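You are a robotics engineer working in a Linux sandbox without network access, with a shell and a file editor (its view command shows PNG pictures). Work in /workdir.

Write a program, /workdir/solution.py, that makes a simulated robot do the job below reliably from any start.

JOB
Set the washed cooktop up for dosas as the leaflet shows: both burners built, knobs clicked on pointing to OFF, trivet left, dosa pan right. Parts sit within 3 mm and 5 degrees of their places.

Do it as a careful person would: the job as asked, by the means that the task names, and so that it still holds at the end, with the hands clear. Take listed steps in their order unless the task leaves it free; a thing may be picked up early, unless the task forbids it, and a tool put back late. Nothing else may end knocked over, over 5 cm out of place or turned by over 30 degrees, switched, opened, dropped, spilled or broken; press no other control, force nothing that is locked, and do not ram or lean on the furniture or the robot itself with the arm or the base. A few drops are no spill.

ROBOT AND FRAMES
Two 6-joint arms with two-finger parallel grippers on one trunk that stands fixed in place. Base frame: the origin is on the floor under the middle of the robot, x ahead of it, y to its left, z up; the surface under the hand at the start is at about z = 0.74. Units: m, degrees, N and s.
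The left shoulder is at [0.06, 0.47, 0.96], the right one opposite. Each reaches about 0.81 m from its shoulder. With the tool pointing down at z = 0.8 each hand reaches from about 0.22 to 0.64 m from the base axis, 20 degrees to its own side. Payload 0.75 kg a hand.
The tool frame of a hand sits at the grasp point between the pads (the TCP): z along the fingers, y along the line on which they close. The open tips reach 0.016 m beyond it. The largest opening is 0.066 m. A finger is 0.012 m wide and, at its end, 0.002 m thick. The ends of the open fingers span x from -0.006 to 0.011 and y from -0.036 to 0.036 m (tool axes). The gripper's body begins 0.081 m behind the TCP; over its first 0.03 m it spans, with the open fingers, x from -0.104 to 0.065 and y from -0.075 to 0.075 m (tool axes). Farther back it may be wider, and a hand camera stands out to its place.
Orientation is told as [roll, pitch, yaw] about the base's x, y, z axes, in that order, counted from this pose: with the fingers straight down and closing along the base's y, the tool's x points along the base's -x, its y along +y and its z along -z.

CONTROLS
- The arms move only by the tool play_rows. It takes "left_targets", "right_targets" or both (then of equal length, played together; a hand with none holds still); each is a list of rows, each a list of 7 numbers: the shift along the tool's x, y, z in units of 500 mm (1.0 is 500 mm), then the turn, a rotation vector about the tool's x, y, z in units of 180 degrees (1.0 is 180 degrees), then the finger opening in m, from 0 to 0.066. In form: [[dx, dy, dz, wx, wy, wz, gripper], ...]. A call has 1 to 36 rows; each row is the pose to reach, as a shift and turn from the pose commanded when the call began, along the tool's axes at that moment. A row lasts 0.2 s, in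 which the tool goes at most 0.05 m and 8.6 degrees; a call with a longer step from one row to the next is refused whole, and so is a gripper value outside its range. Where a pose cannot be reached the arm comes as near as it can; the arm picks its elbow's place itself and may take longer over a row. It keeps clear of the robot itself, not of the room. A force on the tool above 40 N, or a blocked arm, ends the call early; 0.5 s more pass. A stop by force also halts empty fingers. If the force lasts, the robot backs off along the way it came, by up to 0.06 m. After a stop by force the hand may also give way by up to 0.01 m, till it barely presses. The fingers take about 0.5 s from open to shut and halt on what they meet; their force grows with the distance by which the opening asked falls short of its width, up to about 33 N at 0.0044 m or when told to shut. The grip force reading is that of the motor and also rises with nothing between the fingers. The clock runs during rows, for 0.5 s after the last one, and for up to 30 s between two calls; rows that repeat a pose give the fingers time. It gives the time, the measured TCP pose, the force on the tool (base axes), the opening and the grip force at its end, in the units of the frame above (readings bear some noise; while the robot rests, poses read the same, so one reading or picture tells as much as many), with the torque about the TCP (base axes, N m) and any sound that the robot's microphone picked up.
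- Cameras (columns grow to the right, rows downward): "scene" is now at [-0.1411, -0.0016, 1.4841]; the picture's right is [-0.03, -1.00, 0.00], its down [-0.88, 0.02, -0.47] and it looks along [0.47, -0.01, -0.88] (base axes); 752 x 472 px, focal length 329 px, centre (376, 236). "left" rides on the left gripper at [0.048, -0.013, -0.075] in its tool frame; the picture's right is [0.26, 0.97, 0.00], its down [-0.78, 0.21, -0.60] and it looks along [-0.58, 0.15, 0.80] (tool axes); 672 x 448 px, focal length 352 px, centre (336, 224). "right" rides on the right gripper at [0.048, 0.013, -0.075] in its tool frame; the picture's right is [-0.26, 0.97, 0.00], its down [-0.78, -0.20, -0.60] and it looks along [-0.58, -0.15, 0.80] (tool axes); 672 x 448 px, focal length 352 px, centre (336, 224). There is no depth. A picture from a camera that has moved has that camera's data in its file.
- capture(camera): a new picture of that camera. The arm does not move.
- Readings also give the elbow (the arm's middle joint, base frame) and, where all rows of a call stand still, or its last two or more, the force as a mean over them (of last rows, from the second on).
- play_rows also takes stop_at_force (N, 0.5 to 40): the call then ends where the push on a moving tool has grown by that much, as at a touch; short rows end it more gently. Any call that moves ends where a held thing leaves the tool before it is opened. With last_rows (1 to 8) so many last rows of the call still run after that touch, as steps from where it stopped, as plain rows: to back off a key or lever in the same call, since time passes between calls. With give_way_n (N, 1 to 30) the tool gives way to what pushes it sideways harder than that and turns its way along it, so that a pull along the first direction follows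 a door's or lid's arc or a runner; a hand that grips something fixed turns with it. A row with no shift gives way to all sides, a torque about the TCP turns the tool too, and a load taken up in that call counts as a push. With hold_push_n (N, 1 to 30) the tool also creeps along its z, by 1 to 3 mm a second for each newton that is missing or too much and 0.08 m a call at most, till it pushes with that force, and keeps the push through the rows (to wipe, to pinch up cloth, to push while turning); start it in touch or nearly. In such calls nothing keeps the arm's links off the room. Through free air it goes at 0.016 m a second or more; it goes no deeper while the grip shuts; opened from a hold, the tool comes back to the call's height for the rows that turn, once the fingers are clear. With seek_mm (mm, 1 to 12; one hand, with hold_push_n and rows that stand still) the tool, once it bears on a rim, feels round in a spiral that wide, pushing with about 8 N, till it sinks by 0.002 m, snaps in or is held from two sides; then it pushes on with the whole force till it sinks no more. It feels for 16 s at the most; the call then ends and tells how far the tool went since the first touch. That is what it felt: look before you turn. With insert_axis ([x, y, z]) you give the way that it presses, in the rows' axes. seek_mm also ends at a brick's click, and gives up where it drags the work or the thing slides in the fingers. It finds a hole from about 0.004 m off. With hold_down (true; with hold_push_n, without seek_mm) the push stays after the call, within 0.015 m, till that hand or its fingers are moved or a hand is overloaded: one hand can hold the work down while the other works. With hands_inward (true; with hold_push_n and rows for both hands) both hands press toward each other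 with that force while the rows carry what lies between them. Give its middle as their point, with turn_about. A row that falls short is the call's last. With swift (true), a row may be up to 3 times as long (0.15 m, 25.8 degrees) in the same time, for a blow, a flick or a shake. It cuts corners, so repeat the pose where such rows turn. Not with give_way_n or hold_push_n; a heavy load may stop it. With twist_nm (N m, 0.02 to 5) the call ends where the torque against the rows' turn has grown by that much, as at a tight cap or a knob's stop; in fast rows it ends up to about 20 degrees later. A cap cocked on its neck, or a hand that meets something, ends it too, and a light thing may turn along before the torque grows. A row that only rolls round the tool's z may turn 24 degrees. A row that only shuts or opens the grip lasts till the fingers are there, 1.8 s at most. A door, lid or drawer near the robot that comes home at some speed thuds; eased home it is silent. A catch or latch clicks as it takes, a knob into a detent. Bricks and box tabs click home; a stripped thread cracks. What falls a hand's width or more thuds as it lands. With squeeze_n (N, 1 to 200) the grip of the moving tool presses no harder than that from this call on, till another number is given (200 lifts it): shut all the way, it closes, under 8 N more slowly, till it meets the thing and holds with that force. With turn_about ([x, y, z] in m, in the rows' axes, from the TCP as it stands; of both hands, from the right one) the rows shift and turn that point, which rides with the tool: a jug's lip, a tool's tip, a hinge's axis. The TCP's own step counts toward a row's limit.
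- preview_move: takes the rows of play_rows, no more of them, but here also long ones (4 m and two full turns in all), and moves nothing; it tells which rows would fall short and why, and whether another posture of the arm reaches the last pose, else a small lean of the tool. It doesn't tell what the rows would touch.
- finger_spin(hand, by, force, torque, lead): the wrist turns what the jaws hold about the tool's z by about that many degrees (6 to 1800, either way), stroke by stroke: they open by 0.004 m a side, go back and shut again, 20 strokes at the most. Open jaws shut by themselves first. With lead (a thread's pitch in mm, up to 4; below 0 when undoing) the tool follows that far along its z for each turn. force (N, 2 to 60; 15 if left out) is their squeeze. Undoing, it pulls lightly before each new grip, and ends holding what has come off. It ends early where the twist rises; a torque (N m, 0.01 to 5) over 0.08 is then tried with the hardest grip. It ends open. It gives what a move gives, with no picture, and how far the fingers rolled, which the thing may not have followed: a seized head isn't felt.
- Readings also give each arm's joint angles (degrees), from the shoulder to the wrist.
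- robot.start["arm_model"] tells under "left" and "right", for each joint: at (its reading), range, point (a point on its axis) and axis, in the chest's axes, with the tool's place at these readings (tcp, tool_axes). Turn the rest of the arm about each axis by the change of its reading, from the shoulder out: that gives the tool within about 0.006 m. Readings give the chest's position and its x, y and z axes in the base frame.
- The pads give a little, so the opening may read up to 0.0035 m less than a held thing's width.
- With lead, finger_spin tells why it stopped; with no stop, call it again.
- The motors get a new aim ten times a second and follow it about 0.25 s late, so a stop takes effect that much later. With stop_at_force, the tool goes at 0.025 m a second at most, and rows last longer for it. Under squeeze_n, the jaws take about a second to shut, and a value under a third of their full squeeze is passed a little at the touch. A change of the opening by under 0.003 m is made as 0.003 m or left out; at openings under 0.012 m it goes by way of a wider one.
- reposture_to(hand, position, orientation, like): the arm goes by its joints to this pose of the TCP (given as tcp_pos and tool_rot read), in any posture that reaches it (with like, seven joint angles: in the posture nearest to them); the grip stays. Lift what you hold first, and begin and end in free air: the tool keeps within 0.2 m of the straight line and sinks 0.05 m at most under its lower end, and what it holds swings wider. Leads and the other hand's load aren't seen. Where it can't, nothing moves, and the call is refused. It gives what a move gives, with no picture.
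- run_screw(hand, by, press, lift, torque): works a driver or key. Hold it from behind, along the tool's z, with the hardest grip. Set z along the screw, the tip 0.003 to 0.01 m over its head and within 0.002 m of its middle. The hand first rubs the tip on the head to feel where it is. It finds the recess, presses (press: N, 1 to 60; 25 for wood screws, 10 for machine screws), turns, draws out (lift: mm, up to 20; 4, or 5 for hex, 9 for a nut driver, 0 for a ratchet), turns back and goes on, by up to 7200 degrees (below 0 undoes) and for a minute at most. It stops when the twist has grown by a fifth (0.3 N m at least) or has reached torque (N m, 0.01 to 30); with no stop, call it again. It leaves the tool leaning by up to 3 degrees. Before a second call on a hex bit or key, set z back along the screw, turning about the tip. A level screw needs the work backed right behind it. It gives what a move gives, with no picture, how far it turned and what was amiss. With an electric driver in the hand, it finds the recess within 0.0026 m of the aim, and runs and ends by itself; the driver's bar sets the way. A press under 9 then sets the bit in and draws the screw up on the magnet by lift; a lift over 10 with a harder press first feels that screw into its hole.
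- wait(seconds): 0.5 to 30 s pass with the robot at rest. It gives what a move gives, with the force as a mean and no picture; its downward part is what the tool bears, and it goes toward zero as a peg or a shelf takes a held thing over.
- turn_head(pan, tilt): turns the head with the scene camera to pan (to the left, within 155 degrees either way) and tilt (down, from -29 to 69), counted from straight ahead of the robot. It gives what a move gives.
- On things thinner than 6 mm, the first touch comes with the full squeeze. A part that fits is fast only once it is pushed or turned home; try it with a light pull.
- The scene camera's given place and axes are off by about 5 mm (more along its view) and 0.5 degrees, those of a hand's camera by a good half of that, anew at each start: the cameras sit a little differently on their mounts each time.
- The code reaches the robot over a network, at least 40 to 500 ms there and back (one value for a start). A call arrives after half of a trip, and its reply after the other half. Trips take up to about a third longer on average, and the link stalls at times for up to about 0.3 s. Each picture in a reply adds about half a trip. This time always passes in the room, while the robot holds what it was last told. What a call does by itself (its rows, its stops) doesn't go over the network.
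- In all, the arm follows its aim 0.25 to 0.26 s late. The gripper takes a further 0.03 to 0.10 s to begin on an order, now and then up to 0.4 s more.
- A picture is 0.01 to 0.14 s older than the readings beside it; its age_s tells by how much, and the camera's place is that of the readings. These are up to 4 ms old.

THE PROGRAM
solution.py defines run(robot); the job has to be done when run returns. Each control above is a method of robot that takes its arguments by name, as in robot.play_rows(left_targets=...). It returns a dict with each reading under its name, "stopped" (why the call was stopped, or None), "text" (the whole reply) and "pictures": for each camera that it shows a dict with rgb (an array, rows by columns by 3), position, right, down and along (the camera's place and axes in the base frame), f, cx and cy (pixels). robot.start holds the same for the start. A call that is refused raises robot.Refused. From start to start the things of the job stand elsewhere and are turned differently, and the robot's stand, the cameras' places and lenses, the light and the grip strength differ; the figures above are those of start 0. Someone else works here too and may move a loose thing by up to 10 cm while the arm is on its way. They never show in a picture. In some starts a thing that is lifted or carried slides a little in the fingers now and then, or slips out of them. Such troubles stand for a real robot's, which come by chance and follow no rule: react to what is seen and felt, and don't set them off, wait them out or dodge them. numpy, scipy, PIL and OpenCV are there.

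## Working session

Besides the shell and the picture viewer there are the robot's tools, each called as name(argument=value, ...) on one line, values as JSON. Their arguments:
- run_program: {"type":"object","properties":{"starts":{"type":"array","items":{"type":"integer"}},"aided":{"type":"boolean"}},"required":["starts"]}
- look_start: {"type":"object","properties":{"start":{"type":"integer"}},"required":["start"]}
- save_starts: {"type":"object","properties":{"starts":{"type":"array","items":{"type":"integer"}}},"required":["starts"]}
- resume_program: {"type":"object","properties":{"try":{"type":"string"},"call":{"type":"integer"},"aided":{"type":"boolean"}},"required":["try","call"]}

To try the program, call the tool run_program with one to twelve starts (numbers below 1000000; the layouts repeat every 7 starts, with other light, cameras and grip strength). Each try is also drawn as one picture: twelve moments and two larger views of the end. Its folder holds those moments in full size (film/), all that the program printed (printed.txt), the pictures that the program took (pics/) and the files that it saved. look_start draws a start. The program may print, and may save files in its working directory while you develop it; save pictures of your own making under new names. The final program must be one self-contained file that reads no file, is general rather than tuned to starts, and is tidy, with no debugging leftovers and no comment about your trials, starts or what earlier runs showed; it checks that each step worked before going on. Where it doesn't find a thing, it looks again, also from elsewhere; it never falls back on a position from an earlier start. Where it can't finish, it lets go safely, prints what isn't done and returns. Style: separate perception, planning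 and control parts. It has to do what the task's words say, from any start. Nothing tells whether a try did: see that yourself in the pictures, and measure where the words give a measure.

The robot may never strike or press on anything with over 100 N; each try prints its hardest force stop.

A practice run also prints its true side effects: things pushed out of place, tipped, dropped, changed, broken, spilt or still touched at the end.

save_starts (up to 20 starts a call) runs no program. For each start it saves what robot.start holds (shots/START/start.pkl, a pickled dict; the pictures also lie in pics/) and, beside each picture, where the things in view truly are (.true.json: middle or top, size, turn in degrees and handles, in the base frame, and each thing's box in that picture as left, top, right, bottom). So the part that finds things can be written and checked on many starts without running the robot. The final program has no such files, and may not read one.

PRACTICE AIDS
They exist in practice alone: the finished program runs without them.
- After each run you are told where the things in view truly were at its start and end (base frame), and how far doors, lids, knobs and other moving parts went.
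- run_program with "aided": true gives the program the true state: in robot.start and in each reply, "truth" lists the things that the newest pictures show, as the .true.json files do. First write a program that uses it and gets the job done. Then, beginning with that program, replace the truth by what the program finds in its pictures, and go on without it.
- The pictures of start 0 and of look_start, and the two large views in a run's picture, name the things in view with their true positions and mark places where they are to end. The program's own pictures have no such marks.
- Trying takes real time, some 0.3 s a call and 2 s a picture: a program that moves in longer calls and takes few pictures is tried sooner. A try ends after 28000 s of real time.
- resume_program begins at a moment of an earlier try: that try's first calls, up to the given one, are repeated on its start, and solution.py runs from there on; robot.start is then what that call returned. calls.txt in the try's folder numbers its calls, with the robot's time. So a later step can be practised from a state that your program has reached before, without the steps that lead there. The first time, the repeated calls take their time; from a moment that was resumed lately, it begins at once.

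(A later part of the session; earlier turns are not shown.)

```bash
cd /workdir/dev; cat p8_grips.py p8b_pan.py
```

```text
from p7_paths import *  #dev

# ======================================================================================
# Planning 2: which hand takes a part, how, and where it puts it.
# ======================================================================================

FINGERTIP, HALF_TIP = np.array([0.0042, 0.0, 0.016]), 0.0048
NEAR, FAR = 0.04, 0.12  # how far the hand stands back from a grip to look at the part


@dataclass
class Grip:
    """Tool poses in a part's frame: those it goes through in `taking` the part, the one it has while `holding` it,
    and those for `leaving` it, from the first touch on. It holds at the gap `width`; it comes and goes with `opening`."""
    taking: list
    holding: np.ndarray
    leaving: list
    width: float
    opening: float
    cost: float

    def turned(self, angle):
        spin = flat_pose(0, 0, 0, angle)
        return replace(self, taking=[spin @ tool for tool in self.taking], holding=spin @ self.holding,
                       leaving=[spin @ tool for tool in self.leaving])


def backed(tool, distance):
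    return shifted(tool, -distance * tool[:3, 2])


def grips(point, heading, width, opening, tilts, lean=0.0, depth=0.0, cost=0.0):
    """Grips across `heading`, tilted about the closing line and leaning along it; lengths in mm.
    The fingertips go `depth` past the point or, with no depth, down to its height."""
    found = []
    for tilt in tilts:
        for spin in (0, 180):
            axes = rot_z(heading) @ rot_x(lean) @ tool_facing(0, tilt, spin)
            tip = np.multiply(point, MM) + (depth * MM * axes[:, 2] if depth else HALF_TIP * abs(axes[2, 0]) * UP)
            tool = pose(tip - axes @ FINGERTIP, axes)
            found.append(Grip([tool], tool, [tool], width * MM, opening * MM, cost + (tilt / 25) ** 2))
    return found


def tray_grips(spin):
    """A tray's inner lip lies flat on the table. Rocking about the inner fingertip raises that side of the tray and
    works the lip up the pad. A tray hangs square to the fingers, so a hand that has to tilt to reach its place
    lands it on one edge and lets it swing flat between the fingers."""
    def raising(x, z, angle):
        return hinge(np.array([x, 0, z]) * MM, rot_y(-angle))

    def taking(tilt):
        tool = grips((68, 0, 0), 90, 43, 52, (tilt,))[spin].holding
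        return [raising(46.5, 0, angle) @ tool for angle in np.linspace(0, 23, 7)]

    def leaving(tilt):
        lip, rim, edge = apply(landed, np.array([(46.5, 0, 2), (89.5, 0, 10.5), (0, -87 * np.sign(tilt), 9)]) * MM)
        swings = [hinge(lip, turn(unit(rim - lip) * angle * DEG)) for angle in np.linspace(tilt, 0, 5 if tilt else 1)]
        return [shifted(swings[0] @ landed @ holding, edge - apply(swing, edge)) for swing in swings]

    holding = grips((66.5, 0, 7), 90, 43, 52, (0,), lean=-17, depth=11.2)[spin].holding @ pose((1.5 * MM, 0, 0))
    landed = raising(-88, 12, 3.5)
    takings = [(taking(tilt), (tilt / 7) ** 2) for tilt in (0, -5, 5, -10, 10)]
    leavings = [(leaving(tilt), (tilt / 20) ** 2) for tilt in range(-30, 31, 5)]
    return [Grip(take, holding, leave, 43 * MM, 52 * MM, first + last)
            for take, first in takings for leave, last in leavings]


GRIPS = {
    Cup: grips((0, 0, 55), 0, 57.4, 66, range(0, 41, 5), depth=10),
    Crown: grips((0, 0, 0.5), 0, 56.8, 66, range(0, 36, 5)),
    Knob: grips((0, 0, 20.5), 0, 12, 24, range(-24, 25, 8)) + [
        grip for heading in range(0, 180, 15) for grip in grips((0, 0, 2), heading, 42, 54, (-20, 0, 20), cost=6)],
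    Tray: tray_grips(0) + tray_grips(1),
    Support: grips((71, 0, 10.5), 90, 53.5, 66, range(-30, 31, 6)),
    Trivet: [grip for point, heading in (((48.2, -7, 0.5), 90), ((-48.4, -6, 0.5), 90), ((0, 42.7, 0.5), 0),
                                         ((0, -42.8, 0.5), 0))
             for grip in grips(point, heading, 17, 29, range(-24, 25, 8))],
}


# The open fingers go down on either side of the cup, into the tray's hole, and push its lip to and fro.
CENTRING = [replace(grip, taking=[grip.holding, shifted(grip.holding, (0.018, 0, 0))])
            for grip in grips((3, 0, -6.5), 0, 66, 66, range(0, 46, 5))]


def centring_stroke(tool, way):
    """How far the open fingers go this way until they touch the lip of a tray that sits in the frame's middle."""
    points = apply(tool, finger_points(OPEN, np.linspace(0, 0.3, 35)))
    points = points[points[:, 2] < max(Tray.LIP_TOP, points[:, 2].min() + MM)]
    aside = points @ np.cross(way, UP)
    return (np.sqrt(np.maximum(Tray.HOLE ** 2 - aside ** 2, 0)) - points @ way).min()


def room(relief, tool, opening):
    """How near the gripper comes to anything, but for its fingertips to what lies under them."""
    body, fingers = apply(tool, BODY), apply(tool, finger_points(opening))
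    for berth in (0.0175, 0.0125, 0.0075, 0.005, 0.0025):
        if relief.above(body, berth).min() > berth and relief.above(fingers, berth).min() > -0.008:
            return berth
    return 0.0


def posture_cost(joints):
    """Prefers postures far from the joints' ends and with a bent elbow, which is the steadier."""
    margin = joint_margin(joints)
    return np.inf if margin < 1 else (max(12 - margin, 0) / 6) ** 2 + (max(58 - joints[2], 0) / 14) ** 2


def stance_cost(hand, relief, tools, opening):
    """How awkward it is to come to the first of these tool poses and to leave from the last; infinite if impossible."""
    cost = posture_cost(hand.joints_for(tools[0]))
    if np.isfinite(cost):
        cost = (cost + posture_cost(hand.joints_for(shifted(tools[-1], 0.05 * UP)))) / 2
    if not np.isfinite(cost):
        return np.inf
    tools = [backed(tools[0], NEAR), backed(tools[0], NEAR / 2), *tools[:-1:3], tools[-1]]
    leg = leg_through(hand, tools)
    if leg is None or min(map(joint_margin, leg)) < 0:
        return np.inf
    least = min(room(relief, tool, opening) for tool in tools)
    return cost + (0.01 / least) ** 2 if least else np.inf


@dataclass
class Move:
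    hand: Hand
    grip: Grip
    goal: np.ndarray
    cost: float


class Stances:
    """For a part's pose: the cheapest of its like turns for each hand and grip, as (cost, turn)."""

    def __init__(self, relief, shape, part_pose):
        self.relief, self.shape, self.pose, self.known = relief, shape, part_pose, {}

    def best(self, hand, grip, taking):
        tools = grip.taking if taking else grip.leaving[::-1]
        key = (hand, np.array(tools).tobytes())
            self.known[key] = min(
                (stance_cost(hand, self.relief, self.pose @ flat_pose(0, 0, 0, angle) @ tools, grip.opening), angle)
                for angle in range(0, 360, self.shape.period or 10))


def best_move(hands, source, target):
    """The cheapest way to bring a part from one pose to another with a single grip."""
    best = Move(None, None, None, np.inf)
    for hand in hands:
        if max(norm(end.pose[:3, 3] - hand.linkage.shoulder) for end in (source, target)) > 0.85:
            continue
        for grip in GRIPS[type(source.shape)]:
            leaving, last_turn = target.best(hand, grip, taking=False)
            if grip.cost + leaving < best.cost:
                taking, first_turn = source.best(hand, grip, taking=True)
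                if grip.cost + leaving + taking < best.cost:
                    goal = target.pose @ flat_pose(0, 0, 0, last_turn - first_turn)
                    best = Move(hand, grip.turned(first_turn), goal, grip.cost + leaving + taking)
    return best


def plan_move(world, part, goal, stopovers, detour=6.0):
    """The next move toward the goal: straight there, or to a stopover for another grip or the other hand."""
    relief, hands = Relief(world, [part]), world.hands.values()
    source, target = (Stances(relief, part.shape, end) for end in (part.pose, goal))
    best = best_move(hands, source, target)
    for stopover in stopovers if best.cost > detour + 4 else ():
        middle = Stances(relief, part.shape, stopover)
        first = best_move(hands, source, middle)
        if first.cost + detour < best.cost:
            cost = first.cost + detour + best_move(hands, middle, target).cost
            best = replace(first, cost=cost) if cost < best.cost else best
    return best if np.isfinite(best.cost) else None


def plan_adjustment(world, part, goal):
    """The best hand and grip for shifting a part that already lies close to its goal."""
    kind = type(part.shape)
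    stances = Stances(Relief(world, world.parts), part.shape, goal) if kind is Tray else Stances(
        Relief(world, [part]), part.shape, part.pose)
    moves = []
    for hand in world.hands.values():
        for grip in CENTRING if kind is Tray else GRIPS[kind]:
            cost, angle = stances.best(hand, grip, taking=True)
            moves.append(Move(hand, grip.turned(angle), goal, grip.cost + cost))
    return min((move for move in moves if np.isfinite(move.cost)), key=lambda move: move.cost, default=None)
from p8_grips import *  #dev

# ======================================================================================
# Planning 3: the pan. It takes two hands to bear it, but it lies where only the right one reaches.
# So that hand drags it to the mouth of the lane in front of the cooktop, stands it on its rim and
# pushes it up the lane, the table bearing it all the while. Then both hands lift it.
# The pan's x points to the ear that the right hand pinches.
# ======================================================================================

AXLE = 0.071  # dragged by one ear, the pan swings about a point this far beyond its middle
LANE_MOUTH = (PLATFORM[:, 0].max() + 0.155, -0.52)
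LAUNCH_YAW, LANE_YAW, MEETING_Y = -73, -83, -0.17
EAR_GRIPS = grips((140, 0, 13), 0, 54, 66, (0, -15, 15))
RIM_GRIP = grips((112, 0, 14.5), 90, 4.7, 24, (0,), lean=47, depth=11)[0].turned(205)
WEDGE = 35


def ear_pinch(wedge):
    """The tool's pose for pinching the ear from its side. While the pan lies flat the hand has to come from
    above, with the ear wedged aslant between the fingers; it squares up as the pan is stood on its rim."""
    square = rot_y(-3.4) @ rot_z(200) @ rot_x(90)
    axes, overlap = square @ rot_x(wedge), 0.032
    gap = overlap * math.tan(wedge * DEG) + 0.004 / math.cos(wedge * DEG)
    edge = np.array([0.15, 0, 0.0205]) - 0.021 * square[:, 2]
    return pose(edge + axes @ ((0, gap / 2, overlap) - FINGERTIP), axes)


EAR_PINCH = Grip([ear_pinch(WEDGE)], ear_pinch(0), [ear_pinch(0)], 4.5 * MM, 34 * MM, 0.0)


def dragged(start, goal, ear):
    """The pan's poses as an ear (1 or -1) is led round and then pulled, till its end of the pan is at the goal."""
    axle = apply(start, (-ear * AXLE, 0, 0))
    way = (apply(goal, (ear * AXLE, 0, 0)) - axle) * [1, 1, 0]
    swing = wrap(math.atan2(ear * way[1], ear * way[0]) / DEG - yaw_of(start))
    path = [hinge(axle, rot_z(angle)) @ start for angle in np.linspace(0, swing, 2 + int(abs(swing) / 6))]
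    pull = way - 2 * AXLE * unit(way)
    return path + [shifted(path[-1], share * pull) for share in np.linspace(0, 1, 2 + int(norm(pull) / 0.02))[1:]]


def drag_grip(hand, relief, path, ear):
    """The best grip across an ear for leading the pan along a path, if there is one."""
    def cost(grip):
        return grip.cost + stance_cost(hand, relief, [step @ grip.holding for step in path], OPEN)

    best = min((grip.turned(90 - 90 * ear) for grip in EAR_GRIPS), key=cost)
    return best if np.isfinite(cost(best)) else None


def launch_pose(world):
    return flat_pose(*LANE_MOUTH, world.table_height, LAUNCH_YAW)


def at_launch(world, where):
    miss = difference(launch_pose(world), where)
    return norm(miss[:2]) < 0.016 and abs(miss[5]) < 7 * DEG


def plan_drag(world, pan):
    """The grip and the pan's path for the first of the fewest drags that bring it to the lane's mouth."""
    relief = Relief(world, [pan])
    for ears in ((1,), (-1,), (1, -1), (-1, 1), (1, -1, 1), (-1, 1, -1)):
        here, drags = pan.pose, []
        for ear in ears:
            path = dragged(here, launch_pose(world), ear)
            clear = all(relief.above(apply(step, pan.shape.skin), 0.005).min() > -0.004 for step in path)
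            here = path[-1]
            drags.append((clear and drag_grip(world.hands["right"], relief, path, ear), path))
        if at_launch(world, here) and all(grip for grip, _ in drags):
            return drags[0]
    return None


def attitude(yaw, pitch, roll):
    """The pan's axes with the pinched ear raised by `pitch` and the side toward the hand by `roll`."""
    return rot_z(yaw) @ rot_y(-pitch) @ rot_x(-roll)


def standing(shape, x, y, floor, *angles):
    """The pan's pose with its lowest point at the height `floor`."""
    axes = attitude(*angles)
    return pose((x, y, floor - (shape.skin @ axes[2]).min()), axes)


def rolled(shape, start, floor, attitudes):
    """The pan's poses as it rolls through these attitudes without sliding."""
    path = [start]
    for axes in attitudes:
        low = shape.skin[np.argmin(shape.skin @ (axes + path[-1][:3, :3])[2])]
        x, y, _ = apply(path[-1], low) - axes @ low
        path.append(pose((x, y, floor - (shape.skin @ axes[2]).min()), axes))
    return path[1:]


def stepped(first, last, count):
    return np.linspace(first, last, count + 1)[1:]


def plan_rearing(world, pan):
    """Stages of standing the pan on its rim and pushing it up the lane: the load on the hand, and its poses.
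    The pan's last pose comes with them."""
    corners = ((0, 0), (20, 20), (45, 45), (45, 75), (-10, 75))
    here, yaw, stages = pan.pose, yaw_of(pan.pose), []
    for first, last, load in zip(corners, corners[1:], (6.5, 6.0, 2.0, 0.0)):
        angles = stepped(first, last, 10)
        path = rolled(pan.shape, here, world.table_height, [attitude(yaw, *pair) for pair in angles])
        stages.append((load, [step @ ear_pinch(max(WEDGE - roll, 0)) for step, (_, roll) in zip(path, angles)]))
        here = path[-1]
    lane = (PLATFORM[:, 0].max() + apply(world.cooktop.pose, (Cooktop.FRONT, 0, 0))[0]) / 2 - 0.01
    path = [standing(pan.shape, x, y, world.table_height, heading, *corners[-1])
            for x, y, heading in stepped((*here[:2, 3], yaw), (lane, MEETING_Y, LANE_YAW), 16)]
    return stages + [(-3.0, [step @ EAR_PINCH.holding for step in path])], path[-1]


def plan_carry(world, pan, goal):
    """The pan's poses from the lane to a place over its goal: up, then across while it is levelled."""
    yaw, pitch, roll = Rotation.from_matrix(pan.pose[:3, :3]).as_euler("ZYX", degrees=True) * [1, -1, -1]
    first = np.array([*pan.pose[:2, 3], apply(pan.pose, pan.shape.skin)[:, 2].min(), yaw, pitch, roll])
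    last = np.array([*goal[:2, 3], goal[2, 3] + 0.028, yaw_of(goal), 0, 0])
    lifted = np.r_[first[:2], last[2] + 0.006, (first[3:] * 4 + last[3:]) / 5]
    return [[standing(pan.shape, *step) for step in stepped(a, b, 12)] for a, b in ((first, lifted), (lifted, last))]
```

```bash
cd /workdir/dev; cat p9_arm.py pa_looks.py
```

```text
from p8b_pan import *  #dev

# ======================================================================================
# Control 1: moving the soft arms.
# ======================================================================================

JOINT_STIFFNESS = np.array([0.75, 4.6, 4.0, 0.18, 0.65, 0.18])  # N m a degree
STILL = np.array([0.07, 0.1, 0.12, 0.06, 0.06, 0.15])  # degrees; a joint that has less to go is left at rest
FAST, CARRY, SLOW, CREEP = 0.035, 0.026, 0.010, 0.004  # m a row


class Setback(Exception):
    """A step didn't go as planned; it may be tried again."""


class Link:
    """The robot's controls, with the newest readings and the sounds that were heard."""

    def __init__(self, robot):
        self.robot, self.readings, self.sounds = robot, robot.start, ""

    def call(self, control, **arguments):
        reply = getattr(self.robot, control)(**arguments)
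        log_call(control, arguments, reply)  #dev
        self.sounds += str(reply.get("heard", ""))
        if "left_tcp_pos" in reply:
            self.readings = reply
        return reply

    def capture(self, camera):
        return Picture(self.call("capture", camera=camera)["pictures"][camera])


class Arm:
    """Leads each joint's aim ahead of where it is to be, by its sag and its friction."""

    def __init__(self, link, hand):
        self.link, self.hand, self.name = link, hand, hand.name
        self.aim = read_tool(link.readings, self.name)
        self.opening = OPEN
        self.load = 0.0
        self.bias, self.extra_friction, self.last_ways = np.zeros((3, 6))

    @property
    def joints(self):
        return self.hand.linkage.joints(read_tool(self.link.readings, self.name))

    @property
    def tool(self):
        return self.hand.tool(self.joints)

    @property
    def gap(self):
        return self.link.readings[self.name + "_finger_gap"]

    def reposture(self, tool):
        angles = Rotation.from_matrix(tool[:3, :3] @ FINGERS_DOWN).as_euler("xyz", degrees=True)
        like = np.insert(self.hand.linkage.joints(tool), 2, 0)
        reply = self.link.call("reposture_to", hand=self.name, position=tool[:3, 3].tolist(),
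                               orientation=angles.tolist(), like=like.tolist())
        self.aim = read_tool(reply, self.name) if reply["stopped"] else tool

    def row(self, aim):
        return [*(difference(self.aim, aim) / np.repeat([0.5, np.pi], 3)).tolist(), self.opening]

    def yielding(self, joints, force):
        """How far the joints give under a force at the TCP."""
        return self.hand.linkage.jacobian(joints).T @ force / DEG / JOINT_STIFFNESS

    def lead(self, joints, ways):
        """How far the aim has to be ahead of joints that move these ways (1, -1, or 0 at rest)."""
        lead = ways * (joint_friction(joints) + self.extra_friction) - gravity_sag(joints) + self.bias
        return lead + self.yielding(joints, self.load * UP) if self.load else lead

    def aims_along(self, path):
        """The aims that take the joints along a path. At the end they let up, so that the joints don't creep on."""
        ways, aims = np.zeros(6), []
        for index, joints in enumerate(path):
            ahead = path[index:] - joints
            moves = np.abs(ahead) > STILL
            ways = np.where(moves.any(0), np.sign(ahead[moves.argmax(0), range(6)]), ways)
            if index == 0:
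                aims.append(joints + self.lead(joints, 0.6 * ways))
            aims.append(joints + self.lead(joints, ways))
        self.last_ways = ways
        aims += [aims[-1], aims[-1], path[-1] + self.lead(path[-1], 0)]
        return [self.hand.linkage.tool(aim) for aim in aims]

    def learn(self, wanted):
        """Takes what a free move fell short by into the next one."""
        short = (wanted - self.joints) * np.abs(self.last_ways)
        log("  short", wanted - self.joints, self.last_ways.astype(int), "bias", self.bias, "fr", self.extra_friction)  #dev
        self.bias = np.clip(self.bias + short - 0.8 * np.clip(short, -0.5, 0.5), -2, 2)
        self.extra_friction = np.clip(self.extra_friction + 0.1 * np.clip(short, -0.5, 0.5) * self.last_ways, -0.2, 0.4)

    def follow(self, legs, pace, **options):
        follow({self: legs}, pace, **options)

    def glide(self, target, pace, **options):
        self.follow([straight(self.hand, self.tool, target)], pace, **options)

    def settle(self, target, point=(0, 0, 0), tolerance=1.0 * MM, tries=5):
        """Corrects until a point of the tool is at its place, by the nimble wrist alone where that will do."""
        allowed = np.array([tolerance, tolerance, 4 * MM, 1.5 * DEG, 1.5 * DEG, 0.7 * DEG])

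        def miss(joints):
            tool = self.hand.tool(joints)
            return np.r_[apply(tool, point) - apply(target, point),
                         turn_vector(tool[:3, :3] @ target[:3, :3].T)] / allowed

        stuck = 0
        for _ in range(tries):
            joints = self.joints
            log("  settle", miss(joints) * allowed / U6)  #dev
            if norm(miss(joints)[:2]) < 1 and np.abs(miss(joints)).max() < 1:
                return
            slopes = np.array([miss(joints + 0.01 * step) - miss(joints) for step in np.eye(6)[3:]]).T / 0.01
            goal = joints - np.r_[0, 0, 0, np.linalg.lstsq(slopes, miss(joints), rcond=None)[0]]
            if np.abs(miss(goal)).max() < 0.75:
                self.follow([np.array([joints, goal])], CREEP)
            else:
                self.glide(target, CREEP)
            stuck += norm((miss(self.joints) * allowed)[:3]) > max(4 * MM, 0.75 * norm((miss(joints) * allowed)[:3]))
            if stuck == 2:
                raise Setback("the hand is blocked")
        log("  settle gave up", miss(self.joints) * allowed / U6)  #dev

    def set_opening(self, opening, rows=3, **options):
        self.opening = float(np.clip(opening, 0, OPEN))
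        return play({self: [self.aim] * rows}, **options)


def play(moves, **options):
    """Plays rows that take each arm through its aims, in calls of the allowed length. Tells why they stopped, if so."""
    steps, previous = [], [arm.aim for arm in moves]
    for aims in zip(*moves.values()):
        strides = [difference(first, last) for first, last in zip(previous, aims)]
        count = 1 + int(max(max(norm(stride[:3]) / 0.048, norm(stride[3:]) / (8.3 * DEG)) for stride in strides))
        steps += [[first @ nudge(stride * (index + 1) / count) for first, stride in zip(previous, strides)]
                  for index in range(count)]
        previous = aims
    link = next(iter(moves)).link
    for first in range(0, len(steps), 36):
        chunks = dict(zip(moves, zip(*steps[first:first + 36])))
        rows = {arm.name + "_targets": [arm.row(aim) for aim in chunk] for arm, chunk in chunks.items()}
        reply = link.call("play_rows", **rows, **options)
        for arm, chunk in chunks.items():
            arm.aim = read_tool(reply, arm.name) if reply["stopped"] else chunk[-1]
        if reply["stopped"]:
            return reply["stopped"]
    return None


def paced(arms, legs, pace):
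    """The joints of legs that these arms go together, one set a row, starting and ending gently."""
    lengths = []
    for arm, leg in zip(arms, legs):
        tools = [arm.hand.linkage.tool(joints) for joints in leg]
        steps = [difference(first, last) for first, last in zip(tools, tools[1:])]
        lengths.append([max(norm(step[:3]), 0.27 * norm(step[3:]), 1e-9) for step in steps])
    rows = np.r_[0, np.cumsum(np.max(lengths, axis=0))] / pace
    count = int(np.ceil(rows[-1] + min(rows[-1], 2)))
    speeds = np.minimum(np.minimum(np.arange(count) + 1, count - np.arange(count)), 3)
    marks = np.cumsum(speeds) / speeds.sum() * rows[-1]
    return [np.array([np.interp(marks, rows, column) for column in leg.T]).T for leg in legs]


def follow(routes, pace, free=True, **options):
    """Moves each arm along its legs of joints. The move is `free` if nothing holds the hands back."""
    if any(leg is None for legs in routes.values() for leg in legs):
        raise Setback("a pose is out of reach")
    stages = [paced(routes, legs, pace) for legs in zip(*routes.values()) if np.ptp(legs, axis=1).max() > 0.01]
    paths = {arm: np.vstack([arm.joints] + [stage[index] for stage in stages]) for index, arm in enumerate(routes)}
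    if stopped := play({arm: arm.aims_along(path) for arm, path in paths.items()}, **options):
        raise Setback(stopped)
    for arm, path in paths.items() if free else ():
        arm.learn(path[-1])
from p9_arm import *  #dev

# ======================================================================================
# Control 2: looking.
# ======================================================================================


class Crew:
    """Both arms and the cameras, working on one picture of the world."""
    HEAD_TILT = 52
    # Poses over the cooktop for calibrating a hand: x, y toward its own side, z, tilt, spin.
    CALIBRATION = ((-0.13, 0.165, 0.10, 5, -100), (-0.13, 0.165, 0.10, 5, -15), (-0.15, 0.0, 0.12, 25, 0),
                   (-0.13, 0.165, 0.10, 5, 75), (-0.12, 0.02, 0.13, 32, 155), (-0.02, 0.135, 0.13, 35, 155))
    SURVEY = ((0.3, 0), (0.3, -0.24), (0.3, 0.24), (0.32, -0.48), (0.32, 0.48), (0.63, 0.42), (0.63, -0.42),
              (0.25, 0.1), (0.25, -0.1), (0.55, 0.1), (0.55, -0.2), (0.45, -0.62), (0.45, 0.6))

    def __init__(self, robot, shapes):
        self.link = Link(robot)
        self.world = World(robot.start, shapes)
        self.arms = [Arm(self.link, hand) for hand in self.world.hands.values()]
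        self.seated, self.clicked, self.last_seen = set(), set(), {}

    def arm_of(self, hand):
        return next(arm for arm in self.arms if arm.hand is hand)

    def rest_pose(self, arm):
        return pose((0.28, 0.52 * arm.hand.side, 1.08), tool_facing(0, 0, 0))

    def travel(self, arm, target, carried=None, without=(), pace=FAST):
        for other in self.arms:
            if other is not arm:
                self.park(other)
        self.take_route(arm, target, carried, without, pace)

    def take_route(self, arm, target, carried=None, without=(), pace=FAST):
        legs = route(arm.hand, Relief(self.world, without), arm.tool, target, carried)
        if legs is None:
            raise Setback("there is no clear way")
        arm.follow(legs, pace)

    def park(self, arm):
        if norm(arm.tool[:3, 3] - self.rest_pose(arm)[:3, 3]) > 0.06:
            self.take_route(arm, self.rest_pose(arm))

    def snap(self, arm):
        return self.world.view(self.link.capture(arm.name), arm.hand, arm.gap)

    def overview(self):
        for arm in self.arms:
            self.park(arm)
        return self.world.view(self.link.capture("scene"), self.world.head)

    def find_cooktop(self):
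        for arm in self.arms:
            arm.reposture(self.rest_pose(arm))
        for tilt in (self.HEAD_TILT, self.HEAD_TILT - 8, self.HEAD_TILT + 8):
            self.link.call("turn_head", pan=0, tilt=tilt)
            view = self.world.view(self.link.capture("scene"), self.world.head)
            self.world.put(self.world.cooktop, flat_pose(0.61, -0.03, 0.835), spread((40, 40, 3), (0.05, 0.05, 3)))
            if self.world.observe(view, self.world.cooktop):
                return view
        raise Setback("the cooktop is not in sight")

    def calibrate(self, arm):
        """Finds the camera's seat and the joints' offsets from several looks at the cooktop."""
        hand, pictures = arm.hand, []
        for x, y, z, tilt, spin in self.CALIBRATION:
            point = apply(self.world.cooktop.pose, (x, y * hand.side, z))
            tool = pose(point, tool_facing(heading_to(hand, point), tilt, spin * hand.side))
            if joint_margin(hand.joints_for(tool)) > 0:
                self.travel(arm, tool)
                pictures.append(self.link.capture(arm.name))
        if len(pictures) < 3 or not hand.find_mount(pictures, arm.gap):
            raise Setback("a hand camera can't be calibrated")
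        world = self.world
        pictures.sort(key=lambda picture: -world.match(world.view(picture, hand, arm.gap), world.cooktop))
        fits = [world.observe(world.view(picture, hand, arm.gap), world.cooktop, 1.3) for picture in pictures]
        log("calibrated", arm.name, hand.errors[:8], self.world.cooktop.pose[:3, 3] / MM)  #dev
        if sum(fit is not None for fit in fits) < 3:
            raise Setback("an arm can't be calibrated")

    def get_bearings(self, arm):
        """A new view, with the cooktop and the burners' cups taken in."""
        view = self.snap(arm)
        self.world.observe(view, self.world.cooktop)
        for part in self.seated:
            if type(part.shape) in (Cup, Crown) and self.world.share_in_sight(view, part) > 0.5:
                self.world.observe(view, part)
        return view

    def inspect(self, point, distance=0.32, elevation=80, heading=None):
        """A view of a point through the hand camera that gets there best."""
        relief = Relief(self.world)
        arms = sorted(self.arms, key=lambda arm: norm(arm.hand.linkage.shoulder - point))
        for arm, farther in product(arms, (0, 0.05, 0.1)):
            for tool in viewpoints(arm.hand, relief, point, distance + farther, elevation, heading)[:3]:
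                if route(arm.hand, relief, arm.tool, tool) is not None:
                    arm.opening = OPEN
                    self.travel(arm, tool)
                    return self.get_bearings(arm)
        raise Setback("a place can't be looked at")

    def spot(self, view, part):
        """Finds a part where it is expected, or close by."""
        if self.world.observe(view, part):
            return True
        wider = slack(part.pose, (6, 2, 5), 7) if part.holder else leeway(part.shape, (9, 9, 1), 1, 7)
        self.world.loosen(part, wider)
        if self.world.observe(view, part, strictness=1.1):
            return True
        self.world.loosen(part, -wider)
        return False

    def review(self, view):
        """Follows the loose parts that lie in plain sight; those that aren't there count as missing."""
        for part in self.world.parts:
            if part.pose is not None and part.holder is None and part not in self.seated:
                if self.world.share_in_sight(view, part) > 0.7 and not self.spot(view, part):
                    self.miss(part)

    def miss(self, part):
        log("MISSING", part.shape.name, part.pose[:3, 3] / MM)  #dev
        self.last_seen[part], part.pose, part.holder = part.pose[:3, 3], None, None

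    def missing(self):
        return [part for part in self.world.parts if part.pose is None]

    def survey(self):
        """Looks for missing parts: where they were last seen, from the head, and then all over the table."""
        for part, point in list(self.last_seen.items()):
            for heading in (None, 90, -90):
                if part.pose is None:
                    point = np.r_[point[:2], floors(self.world, point[None])]
                    discover(self.world, self.inspect(point, elevation=80 if heading is None else 65, heading=heading), point)
        self.last_seen.clear()
        if self.missing():
            discover(self.world, self.overview())
        for x, y in self.SURVEY:
            if self.missing():
                view = self.inspect(np.array([x, y, self.world.table_height]))
                self.review(view)
                discover(self.world, view)
```

```bash
cd /workdir/dev; cat pb_hands.py pc_pan.py pd_job.py drv.py devlog.py
```

```text
from pa_looks import *  #dev

# ======================================================================================
# Control 3: taking a part and putting it down with one hand.
# ======================================================================================

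HOVER = {Cup: 0.037, Tray: 0.012, Crown: 0.015, Knob: 0.022, Support: 0.014, Trivet: 0.012}
WEIGHT = {Cup: 1.0, Tray: 0.5, Crown: 1.0, Knob: 0.2, Support: 2.3, Trivet: 1.5}
USUAL_PLAY, PLAY = ((1.5, 1.5, 2), (3, 4, 4)), {Tray: ((1.5, 0.5, 1.2), (1.2, 3, 3))}  # of a part in a grip
LIGHT_SQUEEZE, FULL_SQUEEZE = 16, 200
ROCKING_PUSH, KNOB_PUSHES = 9, (16, 23, 28, 33)


class Handler(Crew):
    def confirm(self, arm, part, either_way=False):
        """Makes sure that the part lies where it was thought to and, if asked, the same way round."""
        view, shape = self.snap(arm), part.shape
        if not self.spot(view, part):
            self.miss(part)
            raise Setback(f"the {shape.name} is not where it was")
        if either_way and shape.period:
            found = sight(view, shape, part.pose, self.world.mask_for(view, part))
            if abs(wrap(yaw_of(found.pose) - yaw_of(part.pose), shape.period)) > 10:
                self.world.put(part, found.pose, leeway(shape, (4, 4, 1), 0.5, 4))
                self.spot(view, part)
                raise Setback(f"the {shape.name} is turned another way")

    def approach(self, arm, part, grip):
        """Comes to a stop just short of the grip, looking at the part on the way."""
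        def stance(back):
            return backed(part.pose @ grip.taking[0], back)

        relief = Relief(self.world, [part])
        backs = [back for back in (FAR, 0.08) if joint_margin(arm.hand.joints_for(stance(back))) > 0
                 and all(room(relief, stance(share * back), OPEN) > 0.005 for share in (1, 0.7))]
        arm.opening = OPEN if backs else grip.opening
        for back in backs[:1]:
            self.travel(arm, stance(back))
            self.confirm(arm, part, either_way=True)
            arm.opening = grip.opening
            arm.glide(stance(NEAR), CARRY)
        if not backs:
            self.travel(arm, stance(NEAR))
        self.confirm(arm, part, either_way=not backs)
        if np.isinf(stance_cost(arm.hand, Relief(self.world, [part]), part.pose @ grip.taking, grip.opening)):
            raise Setback("there is no room for the grip")
        arm.settle(stance(NEAR), FINGERTIP, tolerance=1.5 * MM)

    def reach_in(self, arm, tool):
        arm.glide(shifted(tool, -1.5 * MM * UP), SLOW, free=False)
        log("at grip", difference(tool, arm.tool) / U6, "dz", (arm.tool - tool)[2, 3] / MM)  #dev
        if difference(tool, arm.tool)[2] < -4.5 * MM:
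            raise Setback("the fingers have met something")

    def holds(self, arm, grip):
        return arm.opening == 0 and abs(arm.gap - grip.width) < min(6 * MM, 0.5 * grip.width)

    def check_hold(self, arm, grip):
        if not self.holds(arm, grip):
            raise Setback("the grip doesn't hold")

    def rock(self, arm, part, grip):
        """Grips lightly with the fingertips pressed on the table, and rocks through the grip's poses."""
        self.reach_in(arm, part.pose @ grip.taking[0])
        arm.load = -ROCKING_PUSH
        arm.glide(shifted(part.pose @ grip.taking[0], -2 * MM * UP), CREEP, free=False)
        arm.set_opening(0, rows=6, squeeze_n=LIGHT_SQUEEZE)
        log("rock from", difference(part.pose @ grip.taking[0], arm.tool) / U6, arm.gap / MM)  #dev
        self.check_hold(arm, grip)
        start = shifted(arm.tool, -MM * UP) @ inverse(grip.taking[0])
        arm.follow([leg_through(arm.hand, start @ grip.taking)], 1.5 * CREEP, free=False)
        log("rocked", difference(part.pose @ grip.taking[-1], arm.tool) / U6, arm.gap / MM)  #dev

    def take(self, arm, part, grip):
        world = self.world
        self.approach(arm, part, grip)
        log_truth(self, part, "before")  #dev
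        if len(grip.taking) > 1:
            self.rock(arm, part, grip)
            held = inverse(grip.holding)
        else:
            self.reach_in(arm, part.pose @ grip.holding)
            held = inverse(arm.tool) @ part.pose
        arm.set_opening(0, rows=4, squeeze_n=FULL_SQUEEZE)
        log("gap", arm.gap / MM, self.link.readings[arm.name + "_gripper_force"])  #dev
        self.check_hold(arm, grip)
        outline = apply(part.pose, part.shape.skin) + 0.012 * UP
        world.put(part, held, slack(held, *PLAY.get(type(part.shape), USUAL_PLAY)), arm.hand)
        arm.load = WEIGHT[type(part.shape)]
        aside = way_out(Relief(world), np.vstack([outline, apply(arm.tool, BODY) + 0.012 * UP]))
        log("aside", aside / MM)  #dev
        steps = [0 * UP, 0.012 * UP, aside + 0.014 * UP, aside + 0.04 * UP]
        arm.follow([leg_through(arm.hand, [shifted(arm.tool, step) for step in steps])], SLOW)
        self.check_hold(arm, grip)
        self.spot(self.snap(arm), part)
        log("gap", arm.gap / MM, "in hand", difference(inverse(grip.holding), part.pose) / U6, self.link.readings[arm.name + "_contact_force"])  #dev
        log_truth(self, part, "lifted")  #dev

    def look(self, arm, part):
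        return self.spot(self.get_bearings(arm), part)

    def put(self, arm, part, seat, grip):
        """Brings the held part to a seat (in the cooktop's frame) and lets go of it."""
        world, kind = self.world, type(part.shape)
        touching = seat @ grip.leaving[0] @ inverse(grip.holding)

        def stance(height):
            return shifted(world.cooktop.pose @ touching, height * UP) @ inverse(part.pose)

        self.travel(arm, stance(HOVER[kind] + 0.02), carried=part, pace=CARRY)
        world.loosen(part, slack(part.pose, (1, 0.3, 0.7), (0.7, 3, 1)))
        self.look(arm, part)
        log("gap", arm.gap / MM, "in hand", difference(inverse(grip.holding), part.pose) / U6, self.link.readings[arm.name + "_contact_force"])  #dev
        arm.glide(stance(HOVER[kind]), SLOW)
        world.loosen(part, slack(part.pose, 0.3, 0.3))
        self.look(arm, part)
        self.check_hold(arm, grip)
        arm.settle(stance(HOVER[kind]), part.pose[:3, 3])
        log_truth(self, part, "hover")  #dev
        landing = stance(-2 * MM) @ inverse(grip.leaving[0]) @ grip.leaving
        arm.follow([leg_through(arm.hand, [arm.tool, *landing])], SLOW if kind is Cup else CREEP, free=False)
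        log("down", (arm.tool @ part.pose - landing[-1] @ part.pose)[:3, 3] / MM - 2 * UP, difference(landing[-1], arm.tool)[3:] / DEG, self.link.readings[arm.name + "_contact_force"])  #dev
        if (arm.tool @ part.pose - landing[-1] @ part.pose)[2, 3] > 9 * MM:
            raise Setback(f"the {part.shape.name} doesn't go down")
        self.snap(arm); log_truth(self, part, "down")  #dev
        if kind is Knob and abs(seat[0, 3] - Cooktop.DIAL_X) < MM:
            self.click(arm, part)
        self.let_go(arm, part, seat, grip)

    def click(self, arm, knob):
        """Pushes a knob down, harder each time, until it is heard to snap on."""
        self.link.sounds, tool = "", arm.tool
        for push in KNOB_PUSHES:
            arm.load = -push
            arm.glide(shifted(tool, -MM * UP), CREEP, free=False)
            self.link.call("wait", seconds=0.5)
            log("press", push, (arm.tool - tool)[:3, 3] / MM, self.link.readings[arm.name + "_contact_force"], self.link.sounds)  #dev
            if "snap" in self.link.sounds or "click" in self.link.sounds:
                self.clicked.add(knob)
                return

    def let_go(self, arm, part, seat, grip):
        arm.load = 0.0
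        arm.glide(arm.tool, CREEP, free=False)
        self.expect_at(part, seat)
        arm.set_opening(grip.opening, rows=4, squeeze_n=FULL_SQUEEZE)
        arm.glide(backed(arm.tool, NEAR), SLOW)

    def expect_at(self, part, seat):
        self.world.put(part, self.world.cooktop.pose @ seat, leeway(part.shape, (3, 3, 0.6), 0.6, 3))

    def adjust(self, arm, part, seat, grip):
        """Shifts and turns a part that lies a little off its seat, without lifting it."""
        self.approach(arm, part, grip)
        self.reach_in(arm, part.pose @ grip.taking[0])
        arm.set_opening(0, rows=6, squeeze_n=FULL_SQUEEZE if type(part.shape) is Knob else LIGHT_SQUEEZE)
        self.check_hold(arm, grip)
        self.world.put(part, inverse(arm.tool) @ part.pose, leeway(part.shape, 2, 1, 2), arm.hand)
        self.look(arm, part)
        miss = self.world.cooktop.pose @ seat @ inverse(arm.tool @ part.pose)
        middle = apply(self.world.cooktop.pose, seat[:3, 3])
        shift = (middle - apply(arm.tool, part.pose[:3, 3])) * [1, 1, 0]
        target = hinge(middle, rot_z(yaw_of(miss) if part.shape.period else 0)) @ shifted(arm.tool, shift)
        arm.settle(target, part.pose[:3, 3], tolerance=0.8 * MM)
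        if type(part.shape) is Knob and part not in self.clicked:
            self.click(arm, part)
        self.let_go(arm, part, seat, grip)

    def centre(self, arm, tray, seat, grip):
        """Pushes a tray to the middle of its well, backward and then forward, with the open fingers in its hole."""
        off = (inverse(self.world.cooktop.pose) @ tray.pose - seat)[:3, 3] * [1, 1, 0]
        aimed = shifted(seat, -0.25 * off)

        def stance(shift=0):
            return self.world.cooktop.pose @ aimed @ shifted(grip.holding, shift)

        arm.opening = OPEN
        self.travel(arm, backed(stance(), NEAR))
        self.get_bearings(arm)
        arm.settle(backed(stance(), NEAR), FINGERTIP)
        self.reach_in(arm, stance())
        ahead = unit((grip.taking[1] - grip.taking[0])[:3, 3])
        for way in (-ahead, ahead):
            for share in (0.7, 0.9, 1, 1):
                here = inverse(self.world.cooktop.pose @ aimed) @ arm.tool
                gone, stroke = (here - grip.holding)[:3, 3], centring_stroke(here, way)
                if stroke > 0.8 * MM:
                    level = shifted(here, -gone[2] / 2 * UP)
                    arm.glide(stance((gone @ way + share * centring_stroke(level, way)) * way + gone[2] / 2 * UP), CREEP)
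                here = inverse(self.world.cooktop.pose @ aimed) @ arm.tool; log("stroke", way @ ahead, "spare", centring_stroke(here, way) / MM, "along", (here - grip.holding)[:3, 3] @ ahead / MM, "aside", (here - grip.holding)[:3, 3] @ np.cross(UP, ahead) / MM, "z", (here - grip.holding)[2, 3] / MM)  #dev
            self.snap(arm); log_truth(self, tray, "stroke"); log("ahead", ahead, "seat", (self.world.cooktop.pose @ seat)[:3, 3] / MM)  #dev
        arm.glide(stance(), CREEP)
        arm.glide(backed(stance(), NEAR), SLOW)
        self.expect_at(tray, seat)

    def back_off(self, arm):
        """Opens the hand, after lowering what it still holds onto whatever is under it, and draws it back."""
        for part in self.world.parts:
            if part.holder is arm.hand:
                if arm.gap > 2 * MM:
                    drop = Relief(self.world).above(apply(arm.tool @ part.pose, part.shape.skin), 0).min()
                    arm.glide(shifted(arm.tool, -max(drop, 0) * UP), SLOW, free=False)
                part.pose = arm.tool @ part.pose
                self.miss(part)
        arm.load, arm.bias = 0.0, np.zeros(6)
        if arm.opening == 0:
            arm.set_opening(arm.gap + 0.012, squeeze_n=FULL_SQUEEZE)
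        if Relief(self.world).above(apply(arm.tool, FINGERTIP), 0.02) < 0.02:
            arm.glide(backed(arm.tool, 0.03), SLOW)
from pb_hands import *  #dev

# ======================================================================================
# Control 4: moving the pan.
# ======================================================================================


class PanHandler(Handler):
    pass
from pc_pan import *  #dev

# ======================================================================================
# The job.
# ======================================================================================


@dataclass(eq=False)
class Place:
    """Where the leaflet wants a part: on which side (1 is left), and its pose in the cooktop's frame."""
    kind: type
    side: int
    x: float
    z: float
    yaw: float
    part: Thing = None

    @property
    def seat(self):
        return flat_pose(self.x, self.side * Cooktop.BURNER_Y, self.z, self.yaw)

    @property
    def name(self):
        return ("left " if self.side > 0 else "right ") + self.kind.name


def leaflet():
    """The places in the leaflet's order."""
    steps = ((Cup, (1, -1), 0, -0.0699, 0), (Tray, (1, -1), 0, -0.0109, 0), (Crown, (1, -1), 0, -0.004, 0),
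             (Knob, (1, -1), Cooktop.DIAL_X, 0.003, 0), (Support, (-1, 1), 0, 0.001, 45),
             (Trivet, (1,), 0, 0.027, -90), (Pan, (-1,), 0, 0.0318, -65))
    return [Place(kind, side, x, z, yaw) for kind, sides, x, z, yaw in steps for side in sides]


class Cook(PanHandler):
    TRIES = 10
    STOPOVER_X = -0.148

    def __init__(self, robot):
        self.places = leaflet()
        super().__init__(robot, [place.kind() for place in sorted(self.places, key=lambda place: -place.kind().radius)])

    def misfit(self, place):
        """How far the part is from its place, as a share of what the job allows."""
        miss, period = inverse(self.world.cooktop.pose @ place.seat) @ place.part.pose, place.kind.period
        yaw = wrap(yaw_of(miss), period) if period else 0
        return max(norm(miss[:3, 3]) / (3 * MM), lean_of(miss) / 5, abs(yaw) / 5)

    def choose(self, place):
        """The free part of the right kind that lies farthest to the place's side."""
        free = [part for part in self.world.parts if type(part.shape) is place.kind and part not in self.seated]
        if any(part.pose is None for part in free):
            self.survey()
        free = [part for part in free if part.pose is not None]
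        if not free:
            raise Setback(f"no {place.kind.name} is to be found")
        near = [part for part in free if norm((part.pose - self.world.cooktop.pose @ place.seat)[:2, 3]) < 0.03]
        return near[0] if near else max(free, key=lambda part: place.side * part.pose[1, 3])

    def verify(self, part):
        """Looks down on a part that has been let go. If it isn't there, it may have come to rest askew."""
        top = apply(part.pose, part.shape.height * UP)
        views = []
        for distance, elevation in ((0.14 + part.shape.radius, 90), (0.3, 70)):
            views.append(self.inspect(top, distance, elevation))
            if self.world.observe(views[-1], part):
                return
        self.world.loosen(part, leeway(part.shape, (10, 10, 5), 6, 10))
        if not all([self.world.observe(view, part) for view in views]):
            self.miss(part)
            raise Setback(f"the {part.shape.name} is not where it was put")

    def bring(self, place):
        """Makes one move that brings the part to its place, or nearer to it."""
        part, cooktop = place.part, self.world.cooktop.pose
        period, goal = part.shape.period, cooktop @ place.seat
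        stopovers = [cooktop @ flat_pose(self.STOPOVER_X, 0, 0, yaw) for yaw in range(0, period or 1, max(15, period // 12))]
        in_place = norm((part.pose - goal)[:3, 3]) < 0.008 and place.kind in (Tray, Knob)
        move = plan_adjustment(self.world, part, goal) if in_place else plan_move(self.world, part, goal, stopovers)
        if move is None:
            raise Setback(f"no grip on the {part.shape.name} is in reach")
        arm, seat = self.arm_of(move.hand), inverse(cooktop) @ move.goal
        log("=====", place.name, arm.name, "adjust" if in_place else "", "tilt", 180 - lean_of(move.grip.taking[0]), 180 - lean_of(move.grip.leaving[0]), "w", move.grip.width / MM, "cost", move.cost, "goal", seat[:3, 3] / MM, yaw_of(seat))  #dev
        if in_place:
            (self.centre if place.kind is Tray else self.adjust)(arm, part, seat, move.grip)
        else:
            self.take(arm, part, move.grip)
            self.deliver(arm, part, seat, move.grip)

    def deliver(self, arm, part, seat, grip):
        """Puts the held part on its seat, trying again while the hand still has it."""
        for _ in range(3):
            try:
                return self.put(arm, part, seat, grip)
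            except Setback as setback:
                log("SETBACK in put", setback, arm.gap / MM)  #dev
                if part.holder is None:
                    raise
                self.link.call("wait", seconds=0.5)
                if not self.holds(arm, grip):
                    if norm((arm.tool @ part.pose - self.world.cooktop.pose @ seat)[:3, 3]) > 0.03:
                        raise
                    return self.let_go(arm, part, seat, grip)
                arm.load = WEIGHT[type(part.shape)]
                arm.glide(shifted(arm.tool, 0.02 * UP), SLOW)
                self.world.loosen(part, slack(part.pose, 2, 4))
        raise Setback(f"the {part.shape.name} doesn't go onto its place")

    def fill(self, place):
        """Works on a place until its part is seen to sit there; tells whether it does."""
        corrections = 0
        for _ in range(self.TRIES):
            try:
                place.part = self.choose(place)
                if self.misfit(place) < 4:
                    self.verify(place.part)
                    log_misfit(self, place)  #dev
                    if self.misfit(place) < min(0.65 + 0.06 * corrections, 0.88) and (
                            place.kind is not Knob or place.part in self.clicked):
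                        self.seated.add(place.part)
                        return True
                    corrections += 1
                self.bring(place)
            except Setback as setback:
                log("SETBACK", setback)  #dev
                for arm in self.arms:
                    self.back_off(arm)
        return False

    def set_up(self):
        self.find_cooktop()
        for arm in self.arms:
            self.calibrate(arm)
        self.survey()

    def work(self):
        for place in self.places:
            checkpoint(self)  #dev
            if place.kind is Pan and not hasattr(self, "move_pan"): break  #dev
            if place.part not in self.seated and not self.fill(place):
                break
        for arm in self.arms:
            self.park(arm)
from pd_job import *
import devlog,pickle,traceback
def main(robot,resume=None,go=None,draw=True):
    devlog.S.update(f=open('log.txt','w'),keep=True,draw=draw); pickle.dump(robot.start,open('start.pkl','wb'))
    try:
        if resume: c=devlog.resumed(robot,*resume)
        else: c=Cook(robot); c.set_up(); log('cooktop',c.world.cooktop.pose[:3,3]/MM,yaw_of(c.world.cooktop.pose))
        (go or Cook.work)(c)
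    except Exception: print(traceback.format_exc()[-300:]); log(traceback.format_exc())
    log_save()
import numpy as np, pickle, time, cv2, os
np.set_printoptions(suppress=True,linewidth=220,precision=2)
U6=np.r_[[.001]*3,[np.pi/180]*3]
S=dict(f=None,calls=[],n=0,t=0,fits=0,draw=False,stdout=False,keep=False,start=None)
def fmt(a): return '%.3g'%a if isinstance(a,(float,np.floating)) and abs(a)<100 else '%.0f'%a if isinstance(a,(float,np.floating)) else str(a)
def log(*a):
    s='[%d %.0fs] '%(S['n'],S['t'])+' '.join(map(fmt,a))
    if S['stdout']: print(s)
    if S['f']: S['f'].write(s+'\n'); S['f'].flush()
def log_call(name,k,r):
    S['n']+=1; S['t']=r.get('time_s',S['t'])
    if S['keep']: S['calls'].append((name,k,r))
    if 'truth' in r: S['truth']=r['truth']
    if r.get('stopped'): log('STOP',name,r['stopped'])
    for l in r.get('text','').split('\n'):
        if any(w in l.lower() for w in ('sound','heard','click','thud','short','microph')): log('  >',l[:200])
def log_save():
    if S['keep']: pickle.dump(S['calls'],open('log.pkl','wb'))
def log_fit(world,view,thing,expected,fit,mask,good):
    from p0_geometry import difference
    log('  fit',view.camera.name,thing.shape.name,'held' if thing.holder else '','OK' if good else 'BAD','sup',fit.support,'len',round(fit.length),'sur',fit.surprise,difference(expected,fit.pose)/U6,'sd',np.sqrt(np.diag(fit.covariance))/U6)
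    if S['draw']:
        from viz import overlay
        t0=time.process_time()
        os.makedirs('fits',exist_ok=True); a=overlay(view.picture,[(thing.shape,fit.pose,mask)],1.5)
        cv2.imwrite('fits/%03d_%s%s.jpg'%(S['n'],thing.shape.name.replace(' ','_'),'' if good else '_BAD'),a[:,:,::-1])
NAMES={'Cup':'burner cup','Tray':'washed drip tray','Crown':'brass burner crown','Support':'washed pan support','Trivet':'washed trivet','Pan':'washed dosa pan','Knob':'cooktop knob'}
def log_truth(crew,part,label):
    if 'truth' not in S: return
    from p0_geometry import apply,yaw_of,lean_of,wrap
    P=part.pose
    if part.holder is not None: P=[a for a in crew.arms if a.hand is part.holder][0].tool@P
    kind=type(part.shape).__name__; c=apply(P,(0,0,part.shape.height/2))
    T=[t for t in S['truth'] if t['name']==NAMES[kind]]
    if not T: return log('TRUTH',label,'not in view')
    t=min(T,key=lambda t:np.linalg.norm(c-t['centre'])); yaw=t['yaw']+(90 if kind=='Knob' else 0)
    if 'off' in S and part.holder is not None:
        from p0_geometry import inverse
        T=inverse(P@inverse(part.pose)); log('INHAND',label,'true',apply(T,np.array(t['centre'])+S['off'])*1000,'est',apply(T,c)*1000)
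    if label=='before': S['off']=c-t['centre']
    log('TRUTH',label,kind,np.array(t['centre'])*1000,'z',np.array(t['foot_top_z'])*1000,'yaw',yaw,'tilt',t['tilt'],'| est-true',(c-t['centre'])*1000,'dyaw',wrap(yaw_of(P)-yaw,part.shape.period) if part.shape.period else 0,'lean',lean_of(P))

def checkpoint(crew):
    if not S['keep']: return
    r=crew.link.robot; crew.link.robot=None; rd=crew.link.readings; crew.link.readings={k:v for k,v in rd.items() if k!='pictures'}
    pickle.dump((S['n'],crew),open('state_%03d.pkl'%S['n'],'wb')); crew.link.robot=r; crew.link.readings=rd; log('CHECKPOINT',S['n'])
def resumed(robot,run,n):
    import glob
    S['n'],crew=pickle.load(open(glob.glob('/workdir/runs/'+run+'*')[0]+'/state_%03d.pkl'%n,'rb')); crew.link.robot=robot; return crew

def log_misfit(c,place):
    from p0_geometry import inverse,yaw_of,lean_of,wrap
    m=inverse(c.world.cooktop.pose@place.seat)@place.part.pose; p=place.kind.period
    log('MISFIT',place.name,m[:3,3]*1000,'lean',lean_of(m),'yaw',wrap(yaw_of(m),p) if p else 0); log_truth(c,place.part,'left')
```

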